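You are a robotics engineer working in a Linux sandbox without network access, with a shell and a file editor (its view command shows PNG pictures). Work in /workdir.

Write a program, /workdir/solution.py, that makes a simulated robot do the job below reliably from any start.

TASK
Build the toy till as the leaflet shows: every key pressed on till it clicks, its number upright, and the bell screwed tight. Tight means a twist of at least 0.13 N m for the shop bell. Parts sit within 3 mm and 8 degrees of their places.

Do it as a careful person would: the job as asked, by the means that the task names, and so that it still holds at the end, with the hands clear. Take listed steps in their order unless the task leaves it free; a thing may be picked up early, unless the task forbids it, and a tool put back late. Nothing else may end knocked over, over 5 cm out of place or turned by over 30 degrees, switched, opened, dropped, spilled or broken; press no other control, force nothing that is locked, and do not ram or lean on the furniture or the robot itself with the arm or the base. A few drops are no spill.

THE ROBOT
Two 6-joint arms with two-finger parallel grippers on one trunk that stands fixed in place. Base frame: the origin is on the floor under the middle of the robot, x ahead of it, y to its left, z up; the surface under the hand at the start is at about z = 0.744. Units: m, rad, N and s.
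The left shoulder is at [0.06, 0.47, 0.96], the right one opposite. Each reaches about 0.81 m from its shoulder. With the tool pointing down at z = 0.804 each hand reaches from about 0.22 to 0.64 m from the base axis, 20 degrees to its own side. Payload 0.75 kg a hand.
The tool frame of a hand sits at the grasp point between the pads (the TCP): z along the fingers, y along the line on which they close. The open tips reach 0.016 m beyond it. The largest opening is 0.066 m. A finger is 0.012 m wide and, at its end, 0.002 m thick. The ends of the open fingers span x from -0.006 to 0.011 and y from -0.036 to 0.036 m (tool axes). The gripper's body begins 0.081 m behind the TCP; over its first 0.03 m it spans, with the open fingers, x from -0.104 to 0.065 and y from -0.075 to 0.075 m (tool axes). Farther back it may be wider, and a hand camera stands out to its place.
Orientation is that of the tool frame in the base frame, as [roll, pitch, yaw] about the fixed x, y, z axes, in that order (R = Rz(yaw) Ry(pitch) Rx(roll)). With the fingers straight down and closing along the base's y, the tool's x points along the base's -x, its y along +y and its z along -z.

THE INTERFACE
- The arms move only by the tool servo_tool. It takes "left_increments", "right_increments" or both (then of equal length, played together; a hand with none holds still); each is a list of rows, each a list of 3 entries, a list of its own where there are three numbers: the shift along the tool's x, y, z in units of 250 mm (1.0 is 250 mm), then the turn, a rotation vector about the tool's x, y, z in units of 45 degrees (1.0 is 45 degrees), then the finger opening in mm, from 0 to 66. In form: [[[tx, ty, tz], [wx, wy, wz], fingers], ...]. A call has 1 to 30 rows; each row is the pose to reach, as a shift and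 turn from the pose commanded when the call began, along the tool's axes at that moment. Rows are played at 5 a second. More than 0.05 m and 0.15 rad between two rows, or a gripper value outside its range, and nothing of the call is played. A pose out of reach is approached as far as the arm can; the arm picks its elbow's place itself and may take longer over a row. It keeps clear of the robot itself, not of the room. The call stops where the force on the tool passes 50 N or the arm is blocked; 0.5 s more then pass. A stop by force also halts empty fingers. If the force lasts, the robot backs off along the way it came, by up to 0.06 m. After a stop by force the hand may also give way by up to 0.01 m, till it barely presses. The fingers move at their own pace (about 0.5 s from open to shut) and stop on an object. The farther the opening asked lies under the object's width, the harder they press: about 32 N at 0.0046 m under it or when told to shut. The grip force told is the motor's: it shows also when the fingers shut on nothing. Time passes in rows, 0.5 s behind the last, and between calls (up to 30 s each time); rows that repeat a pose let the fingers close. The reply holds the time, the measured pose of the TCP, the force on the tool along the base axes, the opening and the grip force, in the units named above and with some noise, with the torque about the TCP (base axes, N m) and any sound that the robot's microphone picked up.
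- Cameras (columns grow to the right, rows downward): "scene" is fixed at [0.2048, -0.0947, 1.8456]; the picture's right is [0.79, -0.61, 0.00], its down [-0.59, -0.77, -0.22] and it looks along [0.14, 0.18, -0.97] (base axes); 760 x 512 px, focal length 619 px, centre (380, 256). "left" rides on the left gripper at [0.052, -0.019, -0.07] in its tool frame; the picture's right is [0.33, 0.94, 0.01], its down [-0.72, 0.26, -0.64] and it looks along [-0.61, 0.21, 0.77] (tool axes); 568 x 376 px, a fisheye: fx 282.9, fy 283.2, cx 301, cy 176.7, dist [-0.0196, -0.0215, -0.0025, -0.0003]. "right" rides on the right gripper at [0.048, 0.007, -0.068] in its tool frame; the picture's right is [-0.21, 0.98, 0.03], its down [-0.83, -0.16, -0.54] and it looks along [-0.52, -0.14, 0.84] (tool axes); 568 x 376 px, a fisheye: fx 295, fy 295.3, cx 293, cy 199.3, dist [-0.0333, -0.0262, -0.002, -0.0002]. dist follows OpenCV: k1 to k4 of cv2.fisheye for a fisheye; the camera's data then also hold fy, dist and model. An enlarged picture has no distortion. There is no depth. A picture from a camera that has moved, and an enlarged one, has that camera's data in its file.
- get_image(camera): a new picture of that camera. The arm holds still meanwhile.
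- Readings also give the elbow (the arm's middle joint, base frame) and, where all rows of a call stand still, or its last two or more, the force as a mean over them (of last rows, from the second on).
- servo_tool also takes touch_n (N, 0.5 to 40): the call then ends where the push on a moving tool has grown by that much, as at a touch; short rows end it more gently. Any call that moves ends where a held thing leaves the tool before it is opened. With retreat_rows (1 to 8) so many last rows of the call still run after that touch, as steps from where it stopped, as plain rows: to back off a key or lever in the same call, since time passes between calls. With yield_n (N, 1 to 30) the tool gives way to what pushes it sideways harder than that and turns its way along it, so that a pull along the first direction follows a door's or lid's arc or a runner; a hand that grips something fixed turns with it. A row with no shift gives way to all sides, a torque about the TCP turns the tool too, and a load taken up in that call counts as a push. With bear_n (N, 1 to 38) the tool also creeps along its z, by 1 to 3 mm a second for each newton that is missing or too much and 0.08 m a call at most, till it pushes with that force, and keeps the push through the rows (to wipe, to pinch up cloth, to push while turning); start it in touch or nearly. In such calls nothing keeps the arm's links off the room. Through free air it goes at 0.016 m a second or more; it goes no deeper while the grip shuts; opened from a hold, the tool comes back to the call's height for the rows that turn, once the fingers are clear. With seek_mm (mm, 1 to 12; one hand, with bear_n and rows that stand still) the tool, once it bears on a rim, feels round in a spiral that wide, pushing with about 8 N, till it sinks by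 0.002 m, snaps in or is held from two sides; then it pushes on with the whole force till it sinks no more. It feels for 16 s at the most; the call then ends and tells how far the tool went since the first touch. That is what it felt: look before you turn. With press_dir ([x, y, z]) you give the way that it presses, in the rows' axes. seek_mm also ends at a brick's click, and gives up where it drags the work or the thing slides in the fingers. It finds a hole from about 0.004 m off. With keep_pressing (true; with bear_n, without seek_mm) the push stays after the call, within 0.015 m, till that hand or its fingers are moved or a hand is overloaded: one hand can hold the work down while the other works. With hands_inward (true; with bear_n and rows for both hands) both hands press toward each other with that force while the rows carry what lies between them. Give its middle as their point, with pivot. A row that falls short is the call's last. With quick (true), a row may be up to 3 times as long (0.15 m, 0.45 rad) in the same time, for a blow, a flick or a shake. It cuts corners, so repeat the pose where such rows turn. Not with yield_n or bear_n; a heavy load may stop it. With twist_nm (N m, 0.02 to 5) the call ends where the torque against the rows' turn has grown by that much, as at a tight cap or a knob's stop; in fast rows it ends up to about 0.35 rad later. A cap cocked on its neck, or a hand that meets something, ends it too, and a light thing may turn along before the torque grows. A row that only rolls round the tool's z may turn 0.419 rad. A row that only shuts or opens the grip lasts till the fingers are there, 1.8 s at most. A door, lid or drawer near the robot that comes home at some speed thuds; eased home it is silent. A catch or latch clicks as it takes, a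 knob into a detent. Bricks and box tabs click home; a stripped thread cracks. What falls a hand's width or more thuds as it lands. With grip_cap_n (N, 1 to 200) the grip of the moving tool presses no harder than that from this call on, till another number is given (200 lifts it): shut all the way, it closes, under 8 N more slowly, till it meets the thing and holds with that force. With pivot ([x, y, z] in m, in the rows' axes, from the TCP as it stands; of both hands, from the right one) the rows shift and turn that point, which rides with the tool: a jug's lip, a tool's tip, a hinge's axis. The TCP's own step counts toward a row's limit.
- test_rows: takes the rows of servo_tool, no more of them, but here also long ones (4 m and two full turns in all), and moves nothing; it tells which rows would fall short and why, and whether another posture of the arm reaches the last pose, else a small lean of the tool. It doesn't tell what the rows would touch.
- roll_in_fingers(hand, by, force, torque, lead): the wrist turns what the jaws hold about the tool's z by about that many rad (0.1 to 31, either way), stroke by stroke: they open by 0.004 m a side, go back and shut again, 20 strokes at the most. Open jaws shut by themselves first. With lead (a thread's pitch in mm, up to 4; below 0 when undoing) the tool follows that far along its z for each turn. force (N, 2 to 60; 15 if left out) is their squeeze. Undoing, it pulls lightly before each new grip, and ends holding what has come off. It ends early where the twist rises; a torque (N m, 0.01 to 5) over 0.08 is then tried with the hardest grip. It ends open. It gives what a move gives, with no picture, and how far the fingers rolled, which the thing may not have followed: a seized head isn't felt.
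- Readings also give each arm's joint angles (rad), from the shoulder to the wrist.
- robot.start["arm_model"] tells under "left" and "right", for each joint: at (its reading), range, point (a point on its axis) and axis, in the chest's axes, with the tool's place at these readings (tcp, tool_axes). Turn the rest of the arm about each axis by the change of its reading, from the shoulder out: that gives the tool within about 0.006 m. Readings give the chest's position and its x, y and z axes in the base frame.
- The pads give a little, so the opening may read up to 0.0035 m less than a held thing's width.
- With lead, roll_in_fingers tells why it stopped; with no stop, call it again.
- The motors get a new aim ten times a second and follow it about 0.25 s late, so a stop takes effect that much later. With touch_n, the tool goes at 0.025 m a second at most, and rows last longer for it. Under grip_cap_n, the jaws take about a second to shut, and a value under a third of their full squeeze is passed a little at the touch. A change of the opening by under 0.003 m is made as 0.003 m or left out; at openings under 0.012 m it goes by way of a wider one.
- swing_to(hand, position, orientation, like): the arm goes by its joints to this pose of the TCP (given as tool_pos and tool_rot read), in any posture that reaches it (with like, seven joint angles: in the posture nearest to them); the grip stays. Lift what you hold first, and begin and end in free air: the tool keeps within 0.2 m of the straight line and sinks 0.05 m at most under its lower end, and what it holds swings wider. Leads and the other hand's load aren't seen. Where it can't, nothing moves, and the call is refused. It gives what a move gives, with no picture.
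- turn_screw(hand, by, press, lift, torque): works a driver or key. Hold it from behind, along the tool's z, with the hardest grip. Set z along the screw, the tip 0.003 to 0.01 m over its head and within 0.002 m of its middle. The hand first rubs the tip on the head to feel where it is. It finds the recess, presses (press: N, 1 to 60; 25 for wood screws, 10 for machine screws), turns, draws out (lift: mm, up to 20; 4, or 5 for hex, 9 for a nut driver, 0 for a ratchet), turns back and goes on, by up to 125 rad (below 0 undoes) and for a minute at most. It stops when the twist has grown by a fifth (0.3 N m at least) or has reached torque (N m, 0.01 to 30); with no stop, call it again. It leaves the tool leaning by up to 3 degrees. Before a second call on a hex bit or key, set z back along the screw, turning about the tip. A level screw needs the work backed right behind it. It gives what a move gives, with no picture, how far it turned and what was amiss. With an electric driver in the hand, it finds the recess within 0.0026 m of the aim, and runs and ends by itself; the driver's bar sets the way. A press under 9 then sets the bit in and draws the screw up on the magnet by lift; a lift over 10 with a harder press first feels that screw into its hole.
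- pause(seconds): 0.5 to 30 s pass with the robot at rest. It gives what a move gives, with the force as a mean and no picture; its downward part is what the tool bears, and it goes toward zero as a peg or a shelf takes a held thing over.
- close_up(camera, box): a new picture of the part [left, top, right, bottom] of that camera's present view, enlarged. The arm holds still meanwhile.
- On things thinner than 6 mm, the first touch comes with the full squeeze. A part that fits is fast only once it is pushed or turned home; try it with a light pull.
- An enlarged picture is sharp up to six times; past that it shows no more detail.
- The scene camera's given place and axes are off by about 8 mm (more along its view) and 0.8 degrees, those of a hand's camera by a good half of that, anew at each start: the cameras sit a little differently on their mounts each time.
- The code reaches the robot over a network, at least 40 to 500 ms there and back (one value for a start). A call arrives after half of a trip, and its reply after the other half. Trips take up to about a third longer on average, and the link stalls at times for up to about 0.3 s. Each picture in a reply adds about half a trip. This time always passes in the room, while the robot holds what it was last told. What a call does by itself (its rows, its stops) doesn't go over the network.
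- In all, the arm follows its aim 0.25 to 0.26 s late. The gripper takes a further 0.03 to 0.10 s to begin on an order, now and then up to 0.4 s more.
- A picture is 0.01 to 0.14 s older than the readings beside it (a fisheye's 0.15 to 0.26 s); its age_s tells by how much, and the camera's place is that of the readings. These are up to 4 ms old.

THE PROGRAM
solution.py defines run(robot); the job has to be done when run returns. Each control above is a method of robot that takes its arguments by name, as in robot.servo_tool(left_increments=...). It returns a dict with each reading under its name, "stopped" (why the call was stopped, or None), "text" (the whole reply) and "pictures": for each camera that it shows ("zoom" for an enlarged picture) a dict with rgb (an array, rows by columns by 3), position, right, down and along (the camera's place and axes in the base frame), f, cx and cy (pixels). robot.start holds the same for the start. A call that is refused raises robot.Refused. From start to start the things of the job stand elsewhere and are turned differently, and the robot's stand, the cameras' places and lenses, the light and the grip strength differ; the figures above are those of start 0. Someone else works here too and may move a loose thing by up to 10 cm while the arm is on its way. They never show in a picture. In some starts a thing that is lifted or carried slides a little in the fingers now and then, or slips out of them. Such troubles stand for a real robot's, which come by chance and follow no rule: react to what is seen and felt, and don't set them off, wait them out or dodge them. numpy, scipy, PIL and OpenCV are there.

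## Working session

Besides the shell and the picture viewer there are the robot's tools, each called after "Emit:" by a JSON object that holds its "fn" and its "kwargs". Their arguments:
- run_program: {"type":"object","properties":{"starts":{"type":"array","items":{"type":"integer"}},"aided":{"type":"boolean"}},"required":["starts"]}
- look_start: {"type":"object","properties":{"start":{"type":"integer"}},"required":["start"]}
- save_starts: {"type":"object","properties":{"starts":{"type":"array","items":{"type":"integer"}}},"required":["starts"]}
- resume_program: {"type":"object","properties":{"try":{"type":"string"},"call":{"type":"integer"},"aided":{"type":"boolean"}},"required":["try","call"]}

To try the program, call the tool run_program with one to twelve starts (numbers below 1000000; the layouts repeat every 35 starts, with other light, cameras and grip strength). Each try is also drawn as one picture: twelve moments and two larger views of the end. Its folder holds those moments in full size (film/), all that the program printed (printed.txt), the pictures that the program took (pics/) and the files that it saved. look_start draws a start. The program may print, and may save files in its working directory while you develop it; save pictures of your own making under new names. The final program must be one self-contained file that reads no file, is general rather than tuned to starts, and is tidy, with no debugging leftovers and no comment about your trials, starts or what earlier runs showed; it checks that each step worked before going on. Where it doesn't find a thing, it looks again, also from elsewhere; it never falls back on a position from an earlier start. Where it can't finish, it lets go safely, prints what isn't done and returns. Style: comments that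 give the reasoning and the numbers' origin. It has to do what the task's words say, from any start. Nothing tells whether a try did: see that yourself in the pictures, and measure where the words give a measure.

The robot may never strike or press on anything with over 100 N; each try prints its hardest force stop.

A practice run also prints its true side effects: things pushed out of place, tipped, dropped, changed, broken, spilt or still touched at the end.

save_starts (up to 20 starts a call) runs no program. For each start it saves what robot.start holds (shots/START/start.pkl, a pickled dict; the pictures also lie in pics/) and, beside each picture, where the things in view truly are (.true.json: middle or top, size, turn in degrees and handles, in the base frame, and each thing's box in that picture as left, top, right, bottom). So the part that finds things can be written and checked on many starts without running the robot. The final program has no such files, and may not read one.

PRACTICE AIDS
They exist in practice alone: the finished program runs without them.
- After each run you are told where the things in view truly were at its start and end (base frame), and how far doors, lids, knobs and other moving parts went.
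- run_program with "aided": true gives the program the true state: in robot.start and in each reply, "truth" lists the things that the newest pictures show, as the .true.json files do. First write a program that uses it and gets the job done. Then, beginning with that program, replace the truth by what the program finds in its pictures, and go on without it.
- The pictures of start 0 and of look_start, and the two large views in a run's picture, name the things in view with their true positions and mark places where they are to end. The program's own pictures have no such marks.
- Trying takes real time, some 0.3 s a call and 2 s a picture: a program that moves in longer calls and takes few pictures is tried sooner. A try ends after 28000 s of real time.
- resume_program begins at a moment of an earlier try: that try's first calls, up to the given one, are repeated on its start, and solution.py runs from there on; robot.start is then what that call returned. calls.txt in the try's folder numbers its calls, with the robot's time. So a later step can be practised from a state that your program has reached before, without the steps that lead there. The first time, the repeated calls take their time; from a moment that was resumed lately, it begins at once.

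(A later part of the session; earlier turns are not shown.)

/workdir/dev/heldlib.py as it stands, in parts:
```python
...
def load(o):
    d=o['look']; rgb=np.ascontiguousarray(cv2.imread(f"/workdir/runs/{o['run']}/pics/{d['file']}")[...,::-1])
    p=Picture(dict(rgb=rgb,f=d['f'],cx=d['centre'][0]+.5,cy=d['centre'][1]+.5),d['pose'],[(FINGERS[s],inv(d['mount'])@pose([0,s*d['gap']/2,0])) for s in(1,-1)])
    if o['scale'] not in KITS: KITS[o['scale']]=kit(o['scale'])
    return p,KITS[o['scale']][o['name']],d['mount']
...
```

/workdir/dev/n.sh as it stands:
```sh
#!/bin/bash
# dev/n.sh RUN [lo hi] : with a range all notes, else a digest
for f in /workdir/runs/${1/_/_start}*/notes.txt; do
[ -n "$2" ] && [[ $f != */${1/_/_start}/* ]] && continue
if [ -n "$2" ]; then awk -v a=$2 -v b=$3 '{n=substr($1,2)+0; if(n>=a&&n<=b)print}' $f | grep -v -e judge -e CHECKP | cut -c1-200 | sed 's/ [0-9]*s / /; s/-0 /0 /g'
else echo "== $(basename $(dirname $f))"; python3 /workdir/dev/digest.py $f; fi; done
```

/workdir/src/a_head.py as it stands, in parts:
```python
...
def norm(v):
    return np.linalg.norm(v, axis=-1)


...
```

View /tmp/a.png

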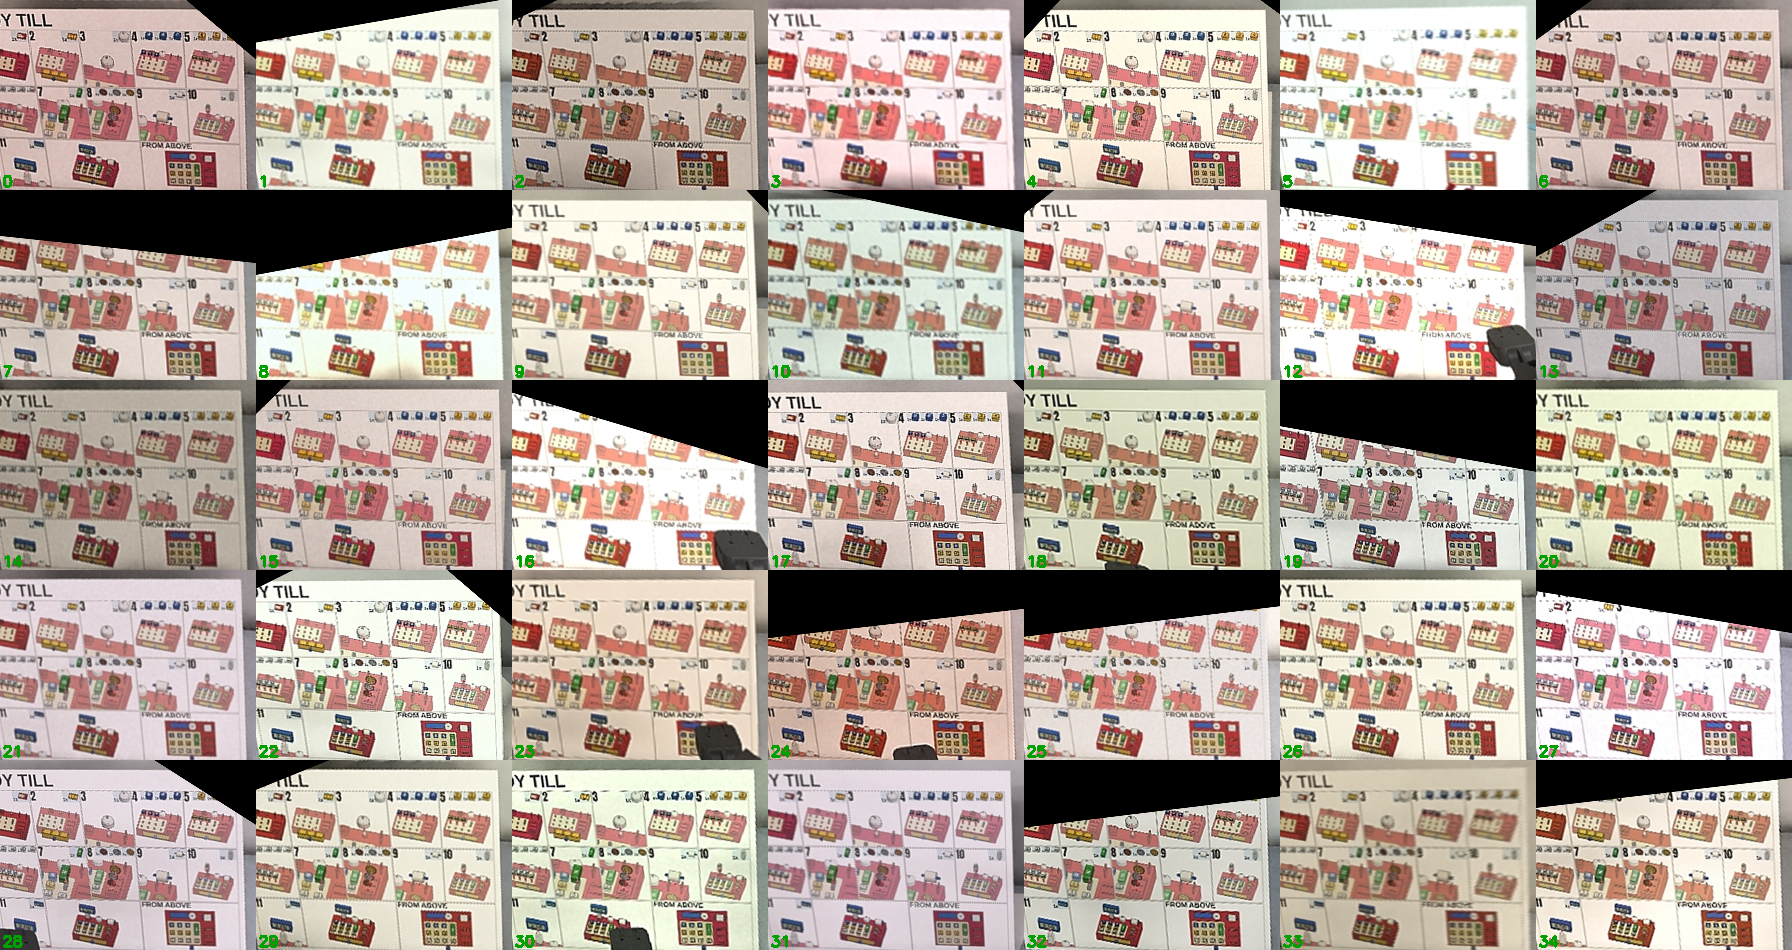

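Emit:
{"fn": "run_program", "kwargs": {"starts": [115,117,118,123,159,127,128,129]}}

```text
start 115: the program ran to its end; ended at 1584 s after 1086 calls; force stops 0; side effects: none; picture: runs/046_start115/film.png
truly, at the start (base frame, m): till body middle [0.503, -0.028, 0.782], turned -98.0 degrees; cash insert middle [0.561, 0.382, 0.759], turned 179.0 degrees; display post middle [0.562, -0.427, 0.775], turned 77.0 degrees; price display middle [0.547, -0.326, 0.762], turned -90.0 degrees; paper roll middle [0.363, -0.199, 0.758], turned 59.0 degrees; gold play coin middle [0.447, -0.408, 0.763], turned 109.0 degrees; silver play coin middle [0.416, -0.317, 0.761], turned 109.0 degrees; brown play coin middle [0.432, -0.363, 0.759], turned 109.0 degrees; number five key middle [0.371, 0.174, 0.749], turned -80.0 degrees; number seven key middle [0.294, 0.268, 0.749], turned 107.0 degrees; number two key middle [0.3, 0.039, 0.749], turned -156.0 degrees; number nine key middle [0.351, -0.01, 0.749], turned -160.0 degrees; number one key middle [0.308, 0.425, 0.749], turned 26.0 degrees; number zero key middle [0.323, 0.138, 0.749], turned 89.0 degrees; number eight key middle [0.658, 0.085, 0.749], turned -166.0 degrees; number three key middle [0.339, -0.083, 0.749], turned -151.0 degrees
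truly, at the end (base frame, m): till body middle [0.397, -0.014, 0.782], turned -170.0 degrees; cash insert middle [0.391, 0.022, 0.765], turned -170.0 degrees; display post middle [0.457, -0.067, 0.828], turned 100.0 degrees; price display middle [0.457, -0.067, 0.869], turned -170.0 degrees; paper roll middle [0.328, -0.081, 0.813], turned 10.0 degrees; gold play coin middle [0.315, -0.024, 0.81], turned 10.0 degrees; silver play coin middle [0.311, 0.007, 0.808], turned -170.0 degrees; brown play coin middle [0.305, 0.037, 0.806], turned 10.0 degrees; number five key middle [0.442, 0.017, 0.801], turned -170.0 degrees; number seven key middle [0.485, -0.014, 0.801], turned -170.0 degrees; number two key middle [0.436, 0.053, 0.801], turned -170.0 degrees; number nine key middle [0.412, -0.026, 0.801], turned -170.0 degrees; number one key middle [0.472, 0.06, 0.801], turned -170.0 degrees; number zero key middle [0.36, 0.04, 0.801], turned -170.0 degrees; number eight key middle [0.448, -0.02, 0.801], turned -170.0 degrees; number three key middle [0.399, 0.047, 0.801], turned -170.0 degrees
bell: tightened with 0.28 N m
the key 8 doesn't go into its seat
The till is built.
real 1616 s, cpu 70 s, 468 MB

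start 117: the program ran to its end; ended at 1673 s after 1095 calls; force stops 0; side effects: none; picture: runs/046_start117/film.png
truly, at the start (base frame, m): till body middle [0.493, -0.055, 0.784], turned -96.0 degrees; cash insert middle [0.433, 0.226, 0.761], turned -175.0 degrees; display post middle [0.229, -0.197, 0.778], turned 17.0 degrees; price display middle [0.541, -0.34, 0.764], turned 121.0 degrees; paper roll middle [0.248, 0.033, 0.76], turned -176.0 degrees; gold play coin middle [0.309, -0.26, 0.765], turned 83.0 degrees; silver play coin middle [0.297, -0.359, 0.763], turned 83.0 degrees; brown play coin middle [0.303, -0.311, 0.761], turned -94.0 degrees; number five key middle [0.344, 0.081, 0.751], turned 13.0 degrees; number seven key middle [0.568, 0.233, 0.751], turned -13.0 degrees; number two key middle [0.334, -0.072, 0.751], turned -170.0 degrees; number nine key middle [0.605, 0.308, 0.751], turned -159.0 degrees; number one key middle [0.238, -0.025, 0.751], turned -144.0 degrees; number zero key middle [0.229, -0.101, 0.751], turned 171.0 degrees; number eight key middle [0.338, 0.36, 0.751], turned -91.0 degrees; number three key middle [0.418, 0.108, 0.751], turned -32.0 degrees
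truly, at the end (base frame, m): till body middle [0.375, 0.017, 0.784], turned -165.0 degrees; cash insert middle [0.366, 0.054, 0.767], turned -165.0 degrees; display post middle [0.441, -0.03, 0.832], turned -75.0 degrees; price display middle [0.441, -0.03, 0.874], turned -165.0 degrees; paper roll middle [0.31, -0.058, 0.817], turned -165.0 degrees; gold play coin middle [0.293, 0.0, 0.814], turned -165.0 degrees; silver play coin middle [0.283, 0.029, 0.812], turned -165.0 degrees; brown play coin middle [0.275, 0.06, 0.81], turned 15.0 degrees; number five key middle [0.418, 0.053, 0.804], turned -165.0 degrees; number seven key middle [0.465, 0.026, 0.804], turned -165.0 degrees; number two key middle [0.408, 0.09, 0.804], turned -165.0 degrees; number nine key middle [0.391, 0.006, 0.804], turned -164.0 degrees; number one key middle [0.445, 0.1, 0.804], turned -164.0 degrees; number zero key middle [0.332, 0.069, 0.804], turned -164.0 degrees; number eight key middle [0.428, 0.016, 0.804], turned -165.0 degrees; number three key middle [0.371, 0.08, 0.804], turned -165.0 degrees
bell: tightened with 0.26 N m
The till is built.
real 1809 s, cpu 200 s, 454 MB

start 118: the program ran to its end; ended at 1545 s after 933 calls; force stops 0; side effects: none; picture: runs/046_start118/film.png
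truly, at the start (base frame, m): till body middle [0.532, -0.012, 0.776], turned 98.0 degrees; cash insert middle [0.557, 0.322, 0.752], turned -65.0 degrees; display post middle [0.619, -0.271, 0.769], turned -12.0 degrees; price display middle [0.38, -0.153, 0.756], turned -38.0 degrees; paper roll middle [0.351, -0.017, 0.751], turned 26.0 degrees; gold play coin middle [0.331, -0.272, 0.756], turned 93.0 degrees; silver play coin middle [0.336, -0.373, 0.754], turned 93.0 degrees; brown play coin middle [0.334, -0.324, 0.752], turned 93.0 degrees; number five key middle [0.259, 0.219, 0.742], turned -158.0 degrees; number seven key middle [0.57, 0.166, 0.742], turned -130.0 degrees; number two key middle [0.306, 0.062, 0.742], turned 40.0 degrees; number nine key middle [0.401, 0.348, 0.742], turned 16.0 degrees; number one key middle [0.254, 0.376, 0.742], turned 138.0 degrees; number zero key middle [0.424, 0.223, 0.742], turned -72.0 degrees; number eight key middle [0.293, 0.242, 0.742], turned 93.0 degrees; number three key middle [0.353, 0.286, 0.742], turned -94.0 degrees
truly, at the end (base frame, m): till body middle [0.377, 0.011, 0.776], turned -165.0 degrees; cash insert middle [0.368, 0.048, 0.759], turned -165.0 degrees; display post middle [0.443, -0.037, 0.824], turned 15.0 degrees; price display middle [0.443, -0.037, 0.867], turned -165.0 degrees; paper roll middle [0.311, -0.064, 0.809], turned 15.0 degrees; gold play coin middle [0.294, -0.007, 0.806], turned -165.0 degrees; silver play coin middle [0.285, 0.024, 0.804], turned -164.0 degrees; brown play coin middle [0.276, 0.055, 0.802], turned -165.0 degrees; number five key middle [0.42, 0.047, 0.796], turned -165.0 degrees; number seven key middle [0.468, 0.02, 0.796], turned -165.0 degrees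; number two key middle [0.41, 0.085, 0.796], turned -165.0 degrees; number nine key middle [0.393, 0.0, 0.796], turned -165.0 degrees; number one key middle [0.448, 0.095, 0.796], turned -165.0 degrees; number zero key middle [0.334, 0.064, 0.796], turned -165.0 degrees; number eight key middle [0.43, 0.01, 0.796], turned -165.0 degrees; number three key middle [0.373, 0.075, 0.796], turned -165.0 degrees
bell: tightened with 0.23 N m
The till is built.
real 1479 s, cpu 52 s, 457 MB

start 123: the program ran to its end; ended at 1263 s after 962 calls; force stops 0; side effects: none; picture: runs/046_start123/film.png
truly, at the start (base frame, m): till body middle [0.509, -0.029, 0.777], turned -88.0 degrees; cash insert middle [0.438, 0.267, 0.755], turned -94.0 degrees; display post middle [0.427, -0.484, 0.771], turned 149.0 degrees; price display middle [0.693, -0.403, 0.758], turned 133.0 degrees; paper roll middle [0.349, -0.129, 0.754], turned 6.0 degrees; gold play coin middle [0.393, -0.344, 0.759], turned 87.0 degrees; silver play coin middle [0.398, -0.249, 0.757], turned 87.0 degrees; brown play coin middle [0.395, -0.298, 0.755], turned 87.0 degrees; number five key middle [0.673, 0.171, 0.745], turned 48.0 degrees; number seven key middle [0.353, 0.115, 0.745], turned -155.0 degrees; number two key middle [0.264, 0.257, 0.745], turned 157.0 degrees; number nine key middle [0.266, 0.099, 0.745], turned -179.0 degrees; number one key middle [0.233, 0.315, 0.745], turned -167.0 degrees; number zero key middle [0.412, -0.179, 0.745], turned -52.0 degrees; number eight key middle [0.343, -0.043, 0.745], turned 58.0 degrees; number three key middle [0.32, 0.049, 0.745], turned -18.0 degrees
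truly, at the end (base frame, m): till body middle [0.375, -0.041, 0.777], turned -165.0 degrees; cash insert middle [0.367, -0.006, 0.761], turned -165.0 degrees; display post middle [0.438, -0.086, 0.823], turned -164.0 degrees; price display middle [0.439, -0.086, 0.863], turned -164.0 degrees; paper roll middle [0.315, -0.112, 0.808], turned 15.0 degrees; gold play coin middle [0.298, -0.058, 0.805], turned -166.0 degrees; silver play coin middle [0.289, -0.028, 0.803], turned 15.0 degrees; brown play coin middle [0.281, 0.001, 0.801], turned 15.0 degrees; number five key middle [0.416, -0.006, 0.796], turned -165.0 degrees; number seven key middle [0.461, -0.032, 0.796], turned -165.0 degrees; number two key middle [0.407, 0.029, 0.796], turned -165.0 degrees; number nine key middle [0.391, -0.051, 0.796], turned -165.0 degrees; number one key middle [0.442, 0.038, 0.796], turned -165.0 degrees; number zero key middle [0.335, 0.009, 0.796], turned -165.0 degrees; number eight key middle [0.426, -0.041, 0.796], turned -165.0 degrees; number three key middle [0.372, 0.019, 0.796], turned -165.0 degrees
bell: tightened with 0.29 N m
The till is built.
real 1350 s, cpu 57 s, 407 MB

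start 159: the program ran to its end; ended at 1720 s after 1275 calls; force stops 0; side effects: none; picture: runs/046_start159/film.png
truly, at the start (base frame, m): till body middle [0.565, 0.046, 0.775], turned -82.0 degrees; cash insert middle [0.513, 0.314, 0.754], turned 142.0 degrees; display post middle [0.516, -0.35, 0.769], turned 84.0 degrees; price display middle [0.693, -0.311, 0.757], turned -30.0 degrees; paper roll middle [0.613, -0.141, 0.753], turned -162.0 degrees; gold play coin middle [0.477, -0.43, 0.758], turned 108.0 degrees; silver play coin middle [0.451, -0.347, 0.756], turned 108.0 degrees; brown play coin middle [0.465, -0.389, 0.754], turned 108.0 degrees; number five key middle [0.425, 0.042, 0.745], turned -62.0 degrees; number seven key middle [0.308, 0.121, 0.745], turned 14.0 degrees; number two key middle [0.44, 0.15, 0.745], turned -18.0 degrees; number nine key middle [0.256, 0.341, 0.745], turned -43.0 degrees; number one key middle [0.399, -0.061, 0.745], turned 107.0 degrees; number zero key middle [0.366, 0.389, 0.745], turned -75.0 degrees; number eight key middle [0.464, 0.203, 0.745], turned -137.0 degrees; number three key middle [0.397, 0.344, 0.745], turned -160.0 degrees
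truly, at the end (base frame, m): till body middle [0.394, -0.008, 0.775], turned -153.0 degrees; cash insert middle [0.38, 0.022, 0.76], turned -153.0 degrees; display post middle [0.459, -0.037, 0.816], turned 117.0 degrees; price display middle [0.459, -0.037, 0.853], turned -153.0 degrees; paper roll middle [0.353, -0.084, 0.803], turned -153.0 degrees; gold play coin middle [0.327, -0.039, 0.801], turned -153.0 degrees; silver play coin middle [0.314, -0.014, 0.799], turned -153.0 degrees; brown play coin middle [0.302, 0.011, 0.797], turned -153.0 degrees; number five key middle [0.425, 0.031, 0.792], turned -153.0 degrees; number seven key middle [0.47, 0.017, 0.792], turned -153.0 degrees; number two key middle [0.409, 0.061, 0.792], turned -153.0 degrees; number nine key middle [0.41, -0.014, 0.792], turned -153.0 degrees; number one key middle [0.439, 0.076, 0.792], turned -153.0 degrees; number zero key middle [0.348, 0.029, 0.792], turned -153.0 degrees; number eight key middle [0.44, 0.001, 0.792], turned -153.0 degrees; number three key middle [0.38, 0.045, 0.792], turned -152.0 degrees
the left arm was stopped: stopped in row 9 (left hand): the held thing left the tool; the commanded pose is now the measured one
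the drawer doesn't go into the till
bell: tightened with 0.20 N m
The till is built.
real 1843 s, cpu 109 s, 480 MB

start 127: the program ran to its end; ended at 1882 s after 1268 calls; force stops 0; side effects: none; picture: runs/046_start127/film.png
truly, at the start (base frame, m): till body middle [0.454, -0.077, 0.777], turned -176.0 degrees; cash insert middle [0.512, 0.312, 0.757], turned 10.0 degrees; display post middle [0.205, -0.135, 0.772], turned -154.0 degrees; price display middle [0.451, -0.367, 0.76], turned 86.0 degrees; paper roll middle [0.259, -0.239, 0.756], turned 91.0 degrees; gold play coin middle [0.35, -0.413, 0.76], turned 94.0 degrees; silver play coin middle [0.344, -0.327, 0.759], turned 97.0 degrees; brown play coin middle [0.347, -0.371, 0.757], turned 94.0 degrees; number five key middle [0.261, 0.359, 0.748], turned 174.0 degrees; number seven key middle [0.257, 0.292, 0.748], turned 4.0 degrees; number two key middle [0.301, 0.055, 0.748], turned 64.0 degrees; number nine key middle [0.3, -0.106, 0.748], turned 45.0 degrees; number one key middle [0.28, 0.192, 0.748], turned 130.0 degrees; number zero key middle [0.525, 0.111, 0.748], turned -103.0 degrees; number eight key middle [0.262, -0.03, 0.748], turned 141.0 degrees; number three key middle [0.217, 0.133, 0.748], turned 79.0 degrees
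truly, at the end (base frame, m): till body middle [0.369, -0.016, 0.777], turned 167.0 degrees; cash insert middle [0.377, 0.017, 0.762], turned 167.0 degrees; display post middle [0.4, -0.08, 0.819], turned -13.0 degrees; price display middle [0.4, -0.08, 0.856], turned 167.0 degrees; paper roll middle [0.289, -0.046, 0.806], turned 167.0 degrees; gold play coin middle [0.299, 0.004, 0.803], turned 167.0 degrees; silver play coin middle [0.304, 0.032, 0.801], turned 167.0 degrees; brown play coin middle [0.31, 0.059, 0.799], turned 168.0 degrees; number five key middle [0.417, -0.006, 0.795], turned 167.0 degrees; number seven key middle [0.442, -0.046, 0.795], turned 167.0 degrees; number two key middle [0.424, 0.027, 0.795], turned 167.0 degrees; number nine key middle [0.377, -0.031, 0.795], turned 167.0 degrees; number one key middle [0.457, 0.019, 0.795], turned 166.0 degrees; number zero key middle [0.358, 0.042, 0.795], turned 167.0 degrees; number eight key middle [0.409, -0.038, 0.795], turned 167.0 degrees; number three key middle [0.392, 0.034, 0.795], turned 167.0 degrees
bell: tightened with 0.24 N m
The till is built.
real 2059 s, cpu 312 s, 435 MB

start 128: the program ran to its end; ended at 1627 s after 1107 calls; force stops 0; side effects: none; picture: runs/046_start128/film.png
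truly, at the start (base frame, m): till body middle [0.481, -0.156, 0.784], turned -88.0 degrees; cash insert middle [0.581, 0.194, 0.762], turned 107.0 degrees; display post middle [0.316, -0.305, 0.778], turned 166.0 degrees; price display middle [0.51, -0.588, 0.765], turned -145.0 degrees; paper roll middle [0.27, -0.417, 0.761], turned 155.0 degrees; gold play coin middle [0.369, -0.357, 0.766], turned 84.0 degrees; silver play coin middle [0.359, -0.45, 0.764], turned 84.0 degrees; brown play coin middle [0.364, -0.404, 0.762], turned 84.0 degrees; number five key middle [0.271, 0.162, 0.753], turned 101.0 degrees; number seven key middle [0.32, -0.006, 0.753], turned -88.0 degrees; number two key middle [0.505, 0.326, 0.753], turned -45.0 degrees; number nine key middle [0.294, 0.219, 0.753], turned -148.0 degrees; number one key middle [0.329, -0.123, 0.753], turned 179.0 degrees; number zero key middle [0.339, 0.129, 0.753], turned 8.0 degrees; number eight key middle [0.273, 0.309, 0.753], turned -24.0 degrees; number three key middle [0.397, 0.077, 0.753], turned 144.0 degrees
truly, at the end (base frame, m): till body middle [0.361, -0.003, 0.784], turned -167.0 degrees; cash insert middle [0.354, 0.032, 0.768], turned -167.0 degrees; display post middle [0.421, -0.051, 0.829], turned -167.0 degrees; price display middle [0.421, -0.051, 0.869], turned -167.0 degrees; paper roll middle [0.297, -0.072, 0.815], turned 13.0 degrees; gold play coin middle [0.283, -0.018, 0.812], turned -168.0 degrees; silver play coin middle [0.275, 0.011, 0.81], turned -167.0 degrees; brown play coin middle [0.269, 0.04, 0.808], turned -167.0 degrees; number five key middle [0.403, 0.029, 0.803], turned -167.0 degrees; number seven key middle [0.446, 0.002, 0.803], turned -167.0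 degrees; number two key middle [0.395, 0.064, 0.803], turned -167.0 degrees; number nine key middle [0.376, -0.014, 0.803], turned -167.0 degrees; number one key middle [0.43, 0.072, 0.803], turned -167.0 degrees; number zero key middle [0.323, 0.047, 0.803], turned -167.0 degrees; number eight key middle [0.411, -0.006, 0.803], turned -166.0 degrees; number three key middle [0.36, 0.056, 0.803], turned -167.0 degrees
bell: tightened with 0.21 N m
The till is built.
real 1639 s, cpu 87 s, 479 MB

start 129: the program ran to its end; ended at 1405 s after 956 calls; force stops 0; side effects: none; picture: runs/046_start129/film.png
truly, at the start (base frame, m): till body middle [0.459, -0.013, 0.772], turned 86.0 degrees; cash insert middle [0.494, 0.391, 0.751], turned 29.0 degrees; display post middle [0.491, -0.309, 0.767], turned -139.0 degrees; price display middle [0.47, -0.367, 0.754], turned 8.0 degrees; paper roll middle [0.287, -0.382, 0.75], turned 104.0 degrees; gold play coin middle [0.29, -0.238, 0.755], turned 92.0 degrees; silver play coin middle [0.287, -0.147, 0.753], turned 92.0 degrees; brown play coin middle [0.289, -0.193, 0.751], turned 92.0 degrees; number five key middle [0.27, 0.01, 0.742], turned -96.0 degrees; number seven key middle [0.415, 0.192, 0.742], turned 106.0 degrees; number two key middle [0.306, 0.057, 0.742], turned 41.0 degrees; number nine key middle [0.348, -0.003, 0.742], turned -124.0 degrees; number one key middle [0.297, 0.421, 0.742], turned -39.0 degrees; number zero key middle [0.508, 0.136, 0.742], turned 129.0 degrees; number eight key middle [0.577, 0.15, 0.742], turned 139.0 degrees; number three key middle [0.302, 0.369, 0.742], turned 76.0 degrees
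truly, at the end (base frame, m): till body middle [0.397, -0.004, 0.772], turned -164.0 degrees; cash insert middle [0.389, 0.029, 0.757], turned -164.0 degrees; display post middle [0.457, -0.048, 0.816], turned -164.0 degrees; price display middle [0.457, -0.048, 0.854], turned -164.0 degrees; paper roll middle [0.339, -0.072, 0.802], turned 16.0 degrees; gold play coin middle [0.323, -0.021, 0.799], turned -165.0 degrees; silver play coin middle [0.315, 0.007, 0.798], turned -164.0 degrees; brown play coin middle [0.307, 0.034, 0.796], turned -164.0 degrees; number five key middle [0.436, 0.029, 0.79], turned -164.0 degrees; number seven key middle [0.479, 0.004, 0.79], turned -164.0 degrees; number two key middle [0.426, 0.062, 0.79], turned -164.0 degrees; number nine key middle [0.412, -0.014, 0.79], turned -164.0 degrees; number one key middle [0.46, 0.071, 0.79], turned -164.0 degrees; number zero key middle [0.358, 0.043, 0.79], turned -164.0 degrees; number eight key middle [0.445, -0.005, 0.79], turned -164.0 degrees; number three key middle [0.393, 0.053, 0.79], turned -164.0 degrees
bell: tightened with 0.29 N m
row 7 steps farther than a row can; nothing moved
The till is built.
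real 1471 s, cpu 59 s, 462 MB
```

```bash
cd /workdir && dev/n.sh 046_ | cut -c1-200 | head -70
```

```text
== 046_start115
#554 see_held 8 0.52 25.1 [-1 -0.01 1.3 3.5 -0.08 -2.8] x10
#581 see_held 8 0.46 25 [-0.98 0 1.5 2 0.37 -0.63] 
#623 TROUBLE the key 8 doesn't go into its seat 
#1084 1578s picks 28 | tries drawer:6 7:2 8:9 3:2 total:2 | proud 19 bell:-1.8 1:1.4
== 046_start117
#274 find 1 0.91 <238.3 -27.4 751.5 y-144.4 t0.0> 
#313 find roll 0.98 <248.5 30.5 760.3 y3.6 t0.0> 
#1093 1667s picks 26 | tries drawer:6 | proud 19 drawer:-1.0 bell:-1.0 total:-2.0 post:1.1 display:1.5
== 046_start118
#931 1538s picks 29 | tries drawer:6 gold:2 | proud 19 drawer:-1.1 display:1.3
== 046_start123
#222 see_held 9 0.99 20.1 [-0.65 -0.08 3.9 1.4 1.2 -3.8] 
#960 1258s picks 28 | tries drawer:6 | proud 19 silver:1.1 display:1.2
== 046_start127
#348 find 3 0.74 <219.7 132.6 747.2 y77.4 t0.0> 
#353 find 0 0.97 <527.7 108.8 747.2 y-103.8 t0.0> 
#470 find post 0.93 <206.0 -135.0 770.7 y26.8 t0.0> 
#1266 1877s picks 28 | tries drawer:6 9:2 4:2 | proud 19 bell:-1.5 9:-1.0 1:1.2 3:1.4 gold:1.1
== 046_start128
#303 find bell 0.96 <616.3 -247.7 752.1 y1.4 t0.0> 
#1105 1621s picks 30 | tries drawer:6 | proud 19 drawer:-1.6 bell:-1.3 total:-1.1
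== 046_start129
#844 see_held roll 0.99 29.3 [7.3 0.01 -4.8 4.2 -558 -17.3] 
#848 TROUBLE row 7 steps farther than a row can; nothing moved 
#953 1399s picks 26 | tries drawer:6 roll:6 | proud 19 bell:-1.0 total:-1.0 roll:1.0
== 046_start159
#366 [stopped in row 9 (left hand): the held thing left the tool; the commanded pose is now the measured one] 
#366 TROUBLE the left arm was stopped: stopped in row 9 (left hand): the held thing left the tool; the commanded pose is now the m 
#374 find drawer 0.81 <441.3 270.6 737.9 y163.2 t0.0> x4
#385 find 6 0.94 <333.7 241.1 744.8 y-108.1 t0.0> 
#394 find 2 0.96 <319.2 258.4 744.8 y60.7 t0.0> 
#422 find total 0.82 <421.6 202.0 744.8 y-51.3 t0.0> 
#433 see_held drawer 0.39 47.1 [-2 0.71 -2.2 13.3 -1.8 -1.1] x22
#436 see_held drawer 0.4 47.1 [-1.8 0.67 -2.1 16 -0.52 7] 
#453 see_held drawer 0.38 47.1 [-1.8 0.69 -2.3 14.1 -0.7 5] 
#505 TROUBLE the drawer doesn't go into the till 
#530 see_held total 0.69 18.6 [1.6 0.7 4.1 0.2 -1.7 -14.4] 
#574 find 7 0.98 <350.6 295.3 744.8 y-67.7 t0.0> 
#577 find 8 0.95 <466.4 197.6 744.8 y-134.8 t0.0> 
#606 find 3 0.65 <406.1 363.1 744.8 y5.7 t180.0> 
#1273 1715s picks 34 | tries drawer:27 | proud 19 drawer:-1.3 7:1.3 total:-1.7 roll:1.7
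```

```bash
cd /workdir && dev/n.sh 046_115 545 575 | cut -c1-150; echo; dev/n.sh 046_129 800 850 | cut -c1-150; echo; dev/n.sh 046_159 356 445 | grep -v identify | cut -c1-150; cat dev/show.py
```

```text
#545 proud 7 1 <-0.7 0.2 0.7 y0.1 t0.0>
#545 plan 8 left 4.7 8.1 <655.7 90.7 764.2 y115.7 t140.9> None
#548 see_again 8 0.94 [0.22 0.09 0 0 0 -0.94]
#551 steer 1 [-0.08 -0.52 -1.1]
#552 grip 8 25.1 21.6 33.1
#554 see_held 8 0.52 25.1 [-1 -0.01 1.3 3.5 -0.08 -2.8]
#556 see_till 0.92 [-1.4 0.95 -0.61 4 10.2 0.1]
#557 see_held 8 0.44 25.1 [-0.82 -0.12 0.85 1.6 0.43 -0.23]
#559 see_till 0.88 [-0.39 0 -0.11 0.27 1.9 0.21]
#561 steer 2 [-0.28 0.17 0.63]
#562 slide_in 8 2 <-2.7 3.3 10.4 y0.5 t1.4>
#564 see_till 0.95 [0.34 0.13 0.01 0.18 -1.5 -1.3]
#565 see_held 8 0.46 25 [-0.95 -0.02 1.3 1.6 0.24 -0.17]
#567 see_till 0.89 [-0.24 -0.21 -0.05 -1.4 0.98 1.3]
#571 steer 4 [0.16 0.23 0.31]
#572 slide_in 8 2 <-2.4 3.6 10.4 y0.1 t1.2>
#574 see_till 0.93 [0.29 0.3 0.1 0.64 -0.59 -0.84]
#575 see_held 8 0.48 25 [-0.76 -0.2 0.94 0.47 0.26 1.3]

#801 see_again roll 1 [0.06 -0.23 0 0 0 0.13]
#803 steer 0 [0.74 0.34 0.45]
#804 grip roll 29.3 30.4 30.4
#806 see_held roll 0.99 29.3 [0.65 0.07 -0.73 -0.03 0.64 3.2]
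#809 see_till 0.93 [-0.29 -0.06 0.06 -7.1 4.8 2.4]
#810 see_held roll 0.99 29.3 [0.14 0 -0.12 1.3 0.6 1.5]
#812 see_till 0.91 [0.05 -0.15 0.19 0.94 0.37 -0.2]
#812 steer 0 [-0.65 -0.08 -0.16]
#813 slide_in roll 2 <1.8 -0.4 10.9 y-180.0 t0.3>
#815 see_till 0.91 [0.14 0.03 -0.39 0.21 -0.54 -0.06]
#816 see_held roll 0.66 29.3 [-0.08 -0.17 2.4 -0.39 -2 20.4]
#818 see_till 0.89 [-0.17 0.03 0.21 -0.25 0.54 0.13]
#819 steer 1 [-0.51 -0.28 0.18]
#820 slide_in roll 2 <-0.4 -0.5 9.0 y-179.9 t0.3>
#822 see_till 0.89 [-0.29 -0.02 -0.12 -0.69 -0.09 0.28]
#823 see_held roll 0.65 29.3 [-0.1 0.05 -0.18 -0.68 -1.9 0.8]
#825 see_till 0.88 [0.26 0.21 0.14 1.4 -0.05 -0.45]
#825 steer 0 [0.21 0.1 0.57]
#826 slide_in roll 2 <-0.7 -0.6 9.3 y-179.8 t0.4>
#828 see_till 0.92 [0.1 -0.35 -0.03 -1.2 -0.02 0.56]
#829 see_held roll 0.67 29.3 [0.06 -0.06 0.02 0.06 -1.1 2.4]
#831 see_till 0.89 [-0.11 0.26 0.06 0.85 -0.15 -0.25]
#831 steer 0 [0.42 0.1 -0.81]
#832 slide_in roll 2 <-0.9 -0.7 9.4 y179.7 t0.5>
#834 see_till 0.91 [-0.1 -0.11 -0.16 0.31 -0.22 0.08]
#835 see_held roll 0.67 29.3 [-0.06 0.02 -0.17 -0.45 -2.3 -0.84]
#837 see_till 0.88 [0.15 -0.01 0.1 0.1 0.06 -0.39]
#840 steer 3 [0.18 -0.17 -0.34]
#841 slide_in roll 2 <-0.3 -1.0 9.2 y-179.9 t0.5>
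#843 see_till 0.89 [-0.12 -0.18 0.06 -0.7 0.28 0.71]
#844 see_held roll 0.99 29.3 [7.3 0.01 -4.8 4.2 -558 -17.3]
#847 see_till 0.92 [-0.25 0.67 0.04 8.9 2.4 -4.8]
#848 TROUBLE row 7 steps farther than a row can; nothing moved
#850 see_held roll 0.99 29.3 [-0.02 0.1 0.05 2.6 -0.48 -4.3]

#358 see_again drawer 0.92 [-0.23 -0.68 0 0 0 -1.2]
#362 steer 2 [0.18 -0.78 1.1]
#363 grip drawer 47.1 47.9 33.1
#365 see_held drawer 0.82 47.1 [-1 0.29 0.6 1.9 -5 -2.1]
#366   REPLY servo_tool [stopped in row 9 (left hand): the held thing left the tool; the commanded pose is now the measured one]
#366 TROUBLE the left arm was stopped: stopped in row 9 (left hand): the held thing left the tool; the commanded pose is now the measured one
#371 find_till_again 0.98 <397.4 2.2 738.6 y-150.4 t0.2>
#374 find drawer 0.81 <441.3 270.6 737.9 y163.2 t0.0>
#376 see_again 7 0.98 [-3.4 -2.6 0 0 0 33.1]
#378 see_again 8 0.66 [2.5 1.8 0 0 0 50.3]
#380 see_again 5 0.96 [-0.08 -0.2 0 0 0 0.65]
#382 see_again 6 0 [8.4 9 0 0 0 -167]
#385 find 6 0.94 <333.7 241.1 744.8 y-108.1 t0.0>
#388 find drawer 0.79 <441.6 271.0 737.9 y162.9 t0.0>
#394 find 2 0.96 <319.2 258.4 744.8 y60.7 t0.0>
#396 see_again 2 0.97 [0.44 0.33 0 0 0 -0.46]
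#398 see_again total 0 [0 0 0 0 0 0]
#422 find total 0.82 <421.6 202.0 744.8 y-51.3 t0.0>
#426 find drawer 0.8 <441.3 270.8 737.9 y162.9 t0.0>
#426 plan drawer left 0.06 0.67 <446.9 288.9 769.0 y72.9 t180.0> None
#428 see_again drawer 0.97 [0.02 3.8 0 0 0 -5.1]
#430 steer 0 [1.4 -0.55 -1.1]
#431 grip drawer 47.1 47.9 33.1
#433 see_held drawer 0.39 47.1 [-2 0.71 -2.2 13.3 -1.8 -1.1]
#435 see_till 0.97 [-0.72 0.32 -1.2 6.9 4.8 2.3]
#436 see_held drawer 0.4 47.1 [-1.8 0.67 -2.1 16 -0.52 7]
#436 feed <0.4 -71.1 6.7 y5.1 t0.6>
#438 see_till 0.93 [0.17 -0.45 -0.03 -0.68 -1.4 0.28]
#439 see_held drawer 0.38 47.1 [-1.8 0.67 -2.1 16.4 -0.77 5.5]
#439 feed <0.2 -56.4 1.8 y5.2 t0.5>
#439 steer 0 [0.46 -1.8 0.5]
#442 see_till 0.95 [0 2.2 -0.07 0.14 0.87 14]
#443 see_held drawer 0.38 47.1 [-1.8 0.71 -2.3 14.9 -0.75 5.3]
#443 feed <-0.9 -46.9 -4.0 y4.1 t0.4>
# usage: show.py RUN cols scale n1 n2 a-b ... : looks with their last fits per shape -> /tmp/a.png
exec(open('/workdir/dev/common.py').read())
run,cols,sc=sys.argv[1],int(sys.argv[2]),float(sys.argv[3]); want=[]
run=[r.split('/')[-1] for r in sorted(glob.glob('/workdir/runs/'+run.replace('_','_start')))][0]
for a in sys.argv[4:]: want+=list(range(int(a.split('-')[0]),int(a.split('-')[-1])+1))
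try: F=stream(f'/workdir/runs/{run}/fits.pkl')
except FileNotFoundError: F=[]
out=[]
for p in looks(run,min(want),max(want)):
    if p.n not in want: continue
    im=p.rgb.copy(); G={}
    for f in F:
        if f[0]==p.n and (f[1] not in G or f[2]>=G[f[1]][2]-0.1): G[f[1]]=f
    for f in G.values():
        for u,k in zip(f[4].astype(float),f[5]): cv2.circle(im,(int(round(u[0]*8)),int(round(u[1]*8))),8,(0,255,0) if k else (255,0,255),-1,cv2.LINE_AA,3)
    im=np.ascontiguousarray(im[::-1,::-1]); cv2.putText(im,'#%d '%p.n+' '.join('%.2f'%f[2] for f in G.values()),(5,25),0,0.8,(255,255,0),2); out.append(im)
mont(out,cols,scale=sc)
```

```bash
cd /workdir && OMP_NUM_THREADS=1 python3 dev/show.py 046_159 3 0.5 365 428 433; python3 - <<'E'
import pickle,glob,re,collections,numpy as np
f=open('/workdir/runs/046_start129/calls.pkl','rb')
try:
    while True:
        n,name,k,r=pickle.load(f)
        if 841<=n<=850 and 'right_joint angles' in r: print(n,name,np.round(r['right_joint angles'],2),len(k.get('right_increments',[])))
except EOFError: pass
D=collections.defaultdict(list)
for p in glob.glob('/workdir/runs/0[34][0569]_*/notes.txt'):
    for l in open(p):
        m=re.search(r' grip (\S+) (\S+) (\S+)',l)
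        if m: D['key' if m[1].isdigit() else m[1]].append(float(m[2])-float(m[3]))
for k,v in D.items(): v=np.sort(v); print(k,len(v),np.round(np.percentile(v,[5,50,95]),1),np.round(v[-6:],1))
E
dev/n.sh 046_159 503 540 | grep -v identify | cut -c1-130
```

```text
841 servo_tool [0.94 0.62 0.   1.45 0.04 1.06 0.68] 17
842 servo_tool [0.94 0.58 0.   1.43 0.04 1.13 0.68] 6
845 servo_tool [ 1.1   0.58  0.    1.52 -0.41  1.08 -0.49] 30
846 servo_tool [ 1.11  0.43  0.    1.89 -0.78  0.57 -1.62] 30
848 servo_tool [ 0.99  0.66  0.    1.44 -0.32  1.1  -0.7 ] 11
849 servo_tool [ 0.99  0.61  0.    1.42 -0.31  1.16 -0.72] 5
key 727 [-1.  -0.8 -0.7] [-0.5 -0.4 -0.4  0.2  0.4  3.5]
total 76 [-2.  -1.1 -1. ] [-1.  -1.  -0.9 -0.9 -0.8  0.2]
till 55 [-0.2  0.   0.1] [0.1 0.1 0.1 0.1 0.2 0.2]
drawer 57 [-0.9 -0.5 -0.2] [-0.3 -0.3 -0.2 -0.2 -0.2  0.1]
bell 64 [-1.8 -1.4 -1. ] [-1.  -1.  -1.  -1.  -1.  -0.9]
brown 42 [-1.3 -1.1 -1. ] [-1. -1. -1. -1. -1. -1.]
silver 41 [-1.3 -1.1 -1. ] [-1. -1. -1. -1. -1. -1.]
gold 41 [-1.3 -1.1 -1. ] [-1. -1. -1. -1. -1. -1.]
roll 62 [-1.3 -1.1 -0.9] [-1.  -0.9 -0.9 -0.8 -0.8 -0.8]
post 46 [-1.3 -1.2 -1. ] [-1. -1. -1. -1. -1. -1.]
display 47 [-1.5 -1.3 -1.1] [-1.2 -1.2 -1.1 -1.1 -1.1 -1.1]
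#504 see_till 0.97 [-0.27 0.43 -0.08 -0.5 -0.87 5.6]
#505 see_held drawer 0.38 47.1 [-1.7 0.68 -2.4 15.9 -1.7 5.9]
#505 feed <1.6 -55.4 1.0 y1.4 t0.1>
#505 TROUBLE the drawer doesn't go into the till
#508 see_held drawer 0.38 47.1 [-1.8 0.65 -2.3 16.4 -1.7 5.5]
#511 see_held drawer 0.4 47.1 [-1.8 0.72 -2.7 13.8 -2.5 0.3]
#512 set_down 0
#513 down [-1.1 -0.55 0.21]
#520 find_till_again 0.97 <466.1 -101.9 738.2 y-143.8 t0.2>
#520 till_move 2 right <-7.2 12.9 64.2 y0.0 t150.0> <397.6 1.8 737.3 y-150.4 t0.1> 12
#520 plan total left 2.4 6 <418.4 196.1 756.6 y58.7 t165.0> <500.0 476.0 744.8 y120.0 t0.0>
#522 see_again total 0.62 [-0.07 0.2 0 0 0 -3.14e+03]
#522 plan total left 2.4 6 <418.5 196.3 756.6 y59.0 t165.0> <500.0 476.0 744.8 y120.0 t0.0>
#524 see_again total 0.63 [0.19 -0.15 0 0 0 -0.48]
#527 steer 1 [-0.35 0.58 -1.3]
#528 grip total 18.6 19.4 33.7
#530 see_held total 0.69 18.6 [1.6 0.7 4.1 0.2 -1.7 -14.4]
#533 see_held total 1 18.6 [1.2 -0.13 -1.1 11.2 0.51 -12.5]
#534 set_down 0
#535 down [0.24 -0.44 1.8]
#539 plan bell right 0.07 3.4 <377.8 -198.4 757.3 y-150.7 t172.5> <308.0 -132.0 744.4 y0.0 t0.0>
```

View /tmp/a.png

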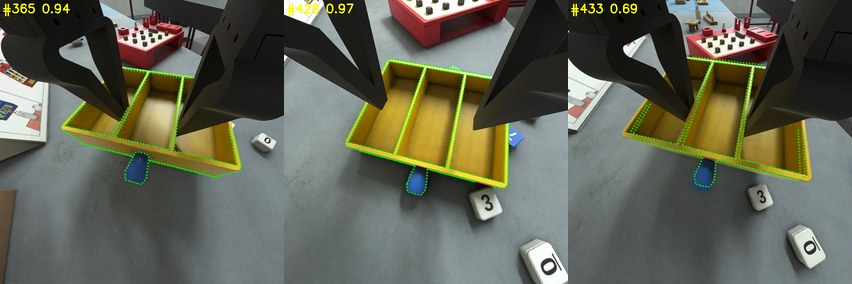

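```bash
cd /workdir && python3 - <<'E'
import glob,re,collections,numpy as np
D=collections.defaultdict(list)
for p in sorted(glob.glob('/workdir/runs/0[34][0569]_*/notes.txt')):
    if p.split('/')[-2]<'039': continue
    g=None
    for l in open(p):
        m=re.search(r' grip (\S+) ',l)
        if m: g=m[1]
        m=re.search(r' see_held (\S+) (\S+)',l)
        if m and g:
            D['key' if m[1].isdigit() else m[1]].append(float(m[2])); g=None
            if float(m[2])<0.71: print(p.split('/')[-2],l[:60].strip())
for k,v in D.items(): v=np.sort(v); print(k,len(v),np.round(np.percentile(v,[5,50]),2),np.round(v[:8],2))
E
for r in runs/04[056]_*; do grep -h -A60 "CHECKPOINT held drawer" $r/notes.txt | grep -m6 see_till | python3 -c "
import sys,re,numpy as np
v=[list(map(float,re.search(r'\[(.*)\]',l)[1].split()[:2])) for l in sys.stdin]
print(int(np.linalg.norm(np.sum(v,0))) if v else '',end=' ')"; done
```

```text
039_start148 #1010 1615s see_held display 0.59 24.4 [0.24 -0.15 0.77 0.65
040_start101 #820 1032s see_held total 0.37 22.2 [0.14 -0.13 0.98 -0.06 -
040_start109 #257 258s see_held 4 0.43 21.4 [0.17 0.5 3.1 -5.6 0.38 6.9]
040_start134 #963 1458s see_held display 0.67 24.2 [0.12 -0.17 -0.32 -1.3
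045_start122 #628 781s see_held 5 0.62 21.1 [-0.97 -0.27 1.2 6.7 0.38 -11
045_start122 #858 1090s see_held gold 0.65 4 [13.6 0.4 3.8 -4.5 0.03 -3.1
046_start115 #554 792s see_held 8 0.52 25.1 [-1 -0.01 1.3 3.5 -0.08 -2.8]
046_start159 #433 532s see_held drawer 0.39 47.1 [-2 0.71 -2.2 13.3 -1.8
046_start159 #530 655s see_held total 0.69 18.6 [1.6 0.7 4.1 0.2 -1.7 -14
key 493 [0.81 0.99] [0.43 0.52 0.62 0.72 0.72 0.73 0.74 0.75]
total 53 [0.85 0.99] [0.37 0.69 0.82 0.87 0.88 0.89 0.92 0.93]
roll 45 [0.92 0.98] [0.89 0.91 0.92 0.93 0.93 0.94 0.94 0.95]
drawer 43 [0.74 0.86] [0.39 0.73 0.74 0.79 0.79 0.79 0.8  0.81]
brown 31 [0.94 0.99] [0.88 0.93 0.94 0.95 0.95 0.95 0.96 0.96]
silver 30 [0.97 1.  ] [0.96 0.97 0.98 0.98 0.99 0.99 0.99 0.99]
gold 30 [0.91 0.99] [0.65 0.9  0.93 0.94 0.95 0.96 0.97 0.97]
post 34 [0.91 0.97] [0.85 0.9  0.91 0.92 0.92 0.92 0.92 0.93]
display 36 [0.74 0.94] [0.59 0.67 0.77 0.77 0.78 0.79 0.83 0.84]
0 0 3 1 1 0 0 2 1 0 1 0 0 0  1 0 2 1 0 1 2 1 29 
```

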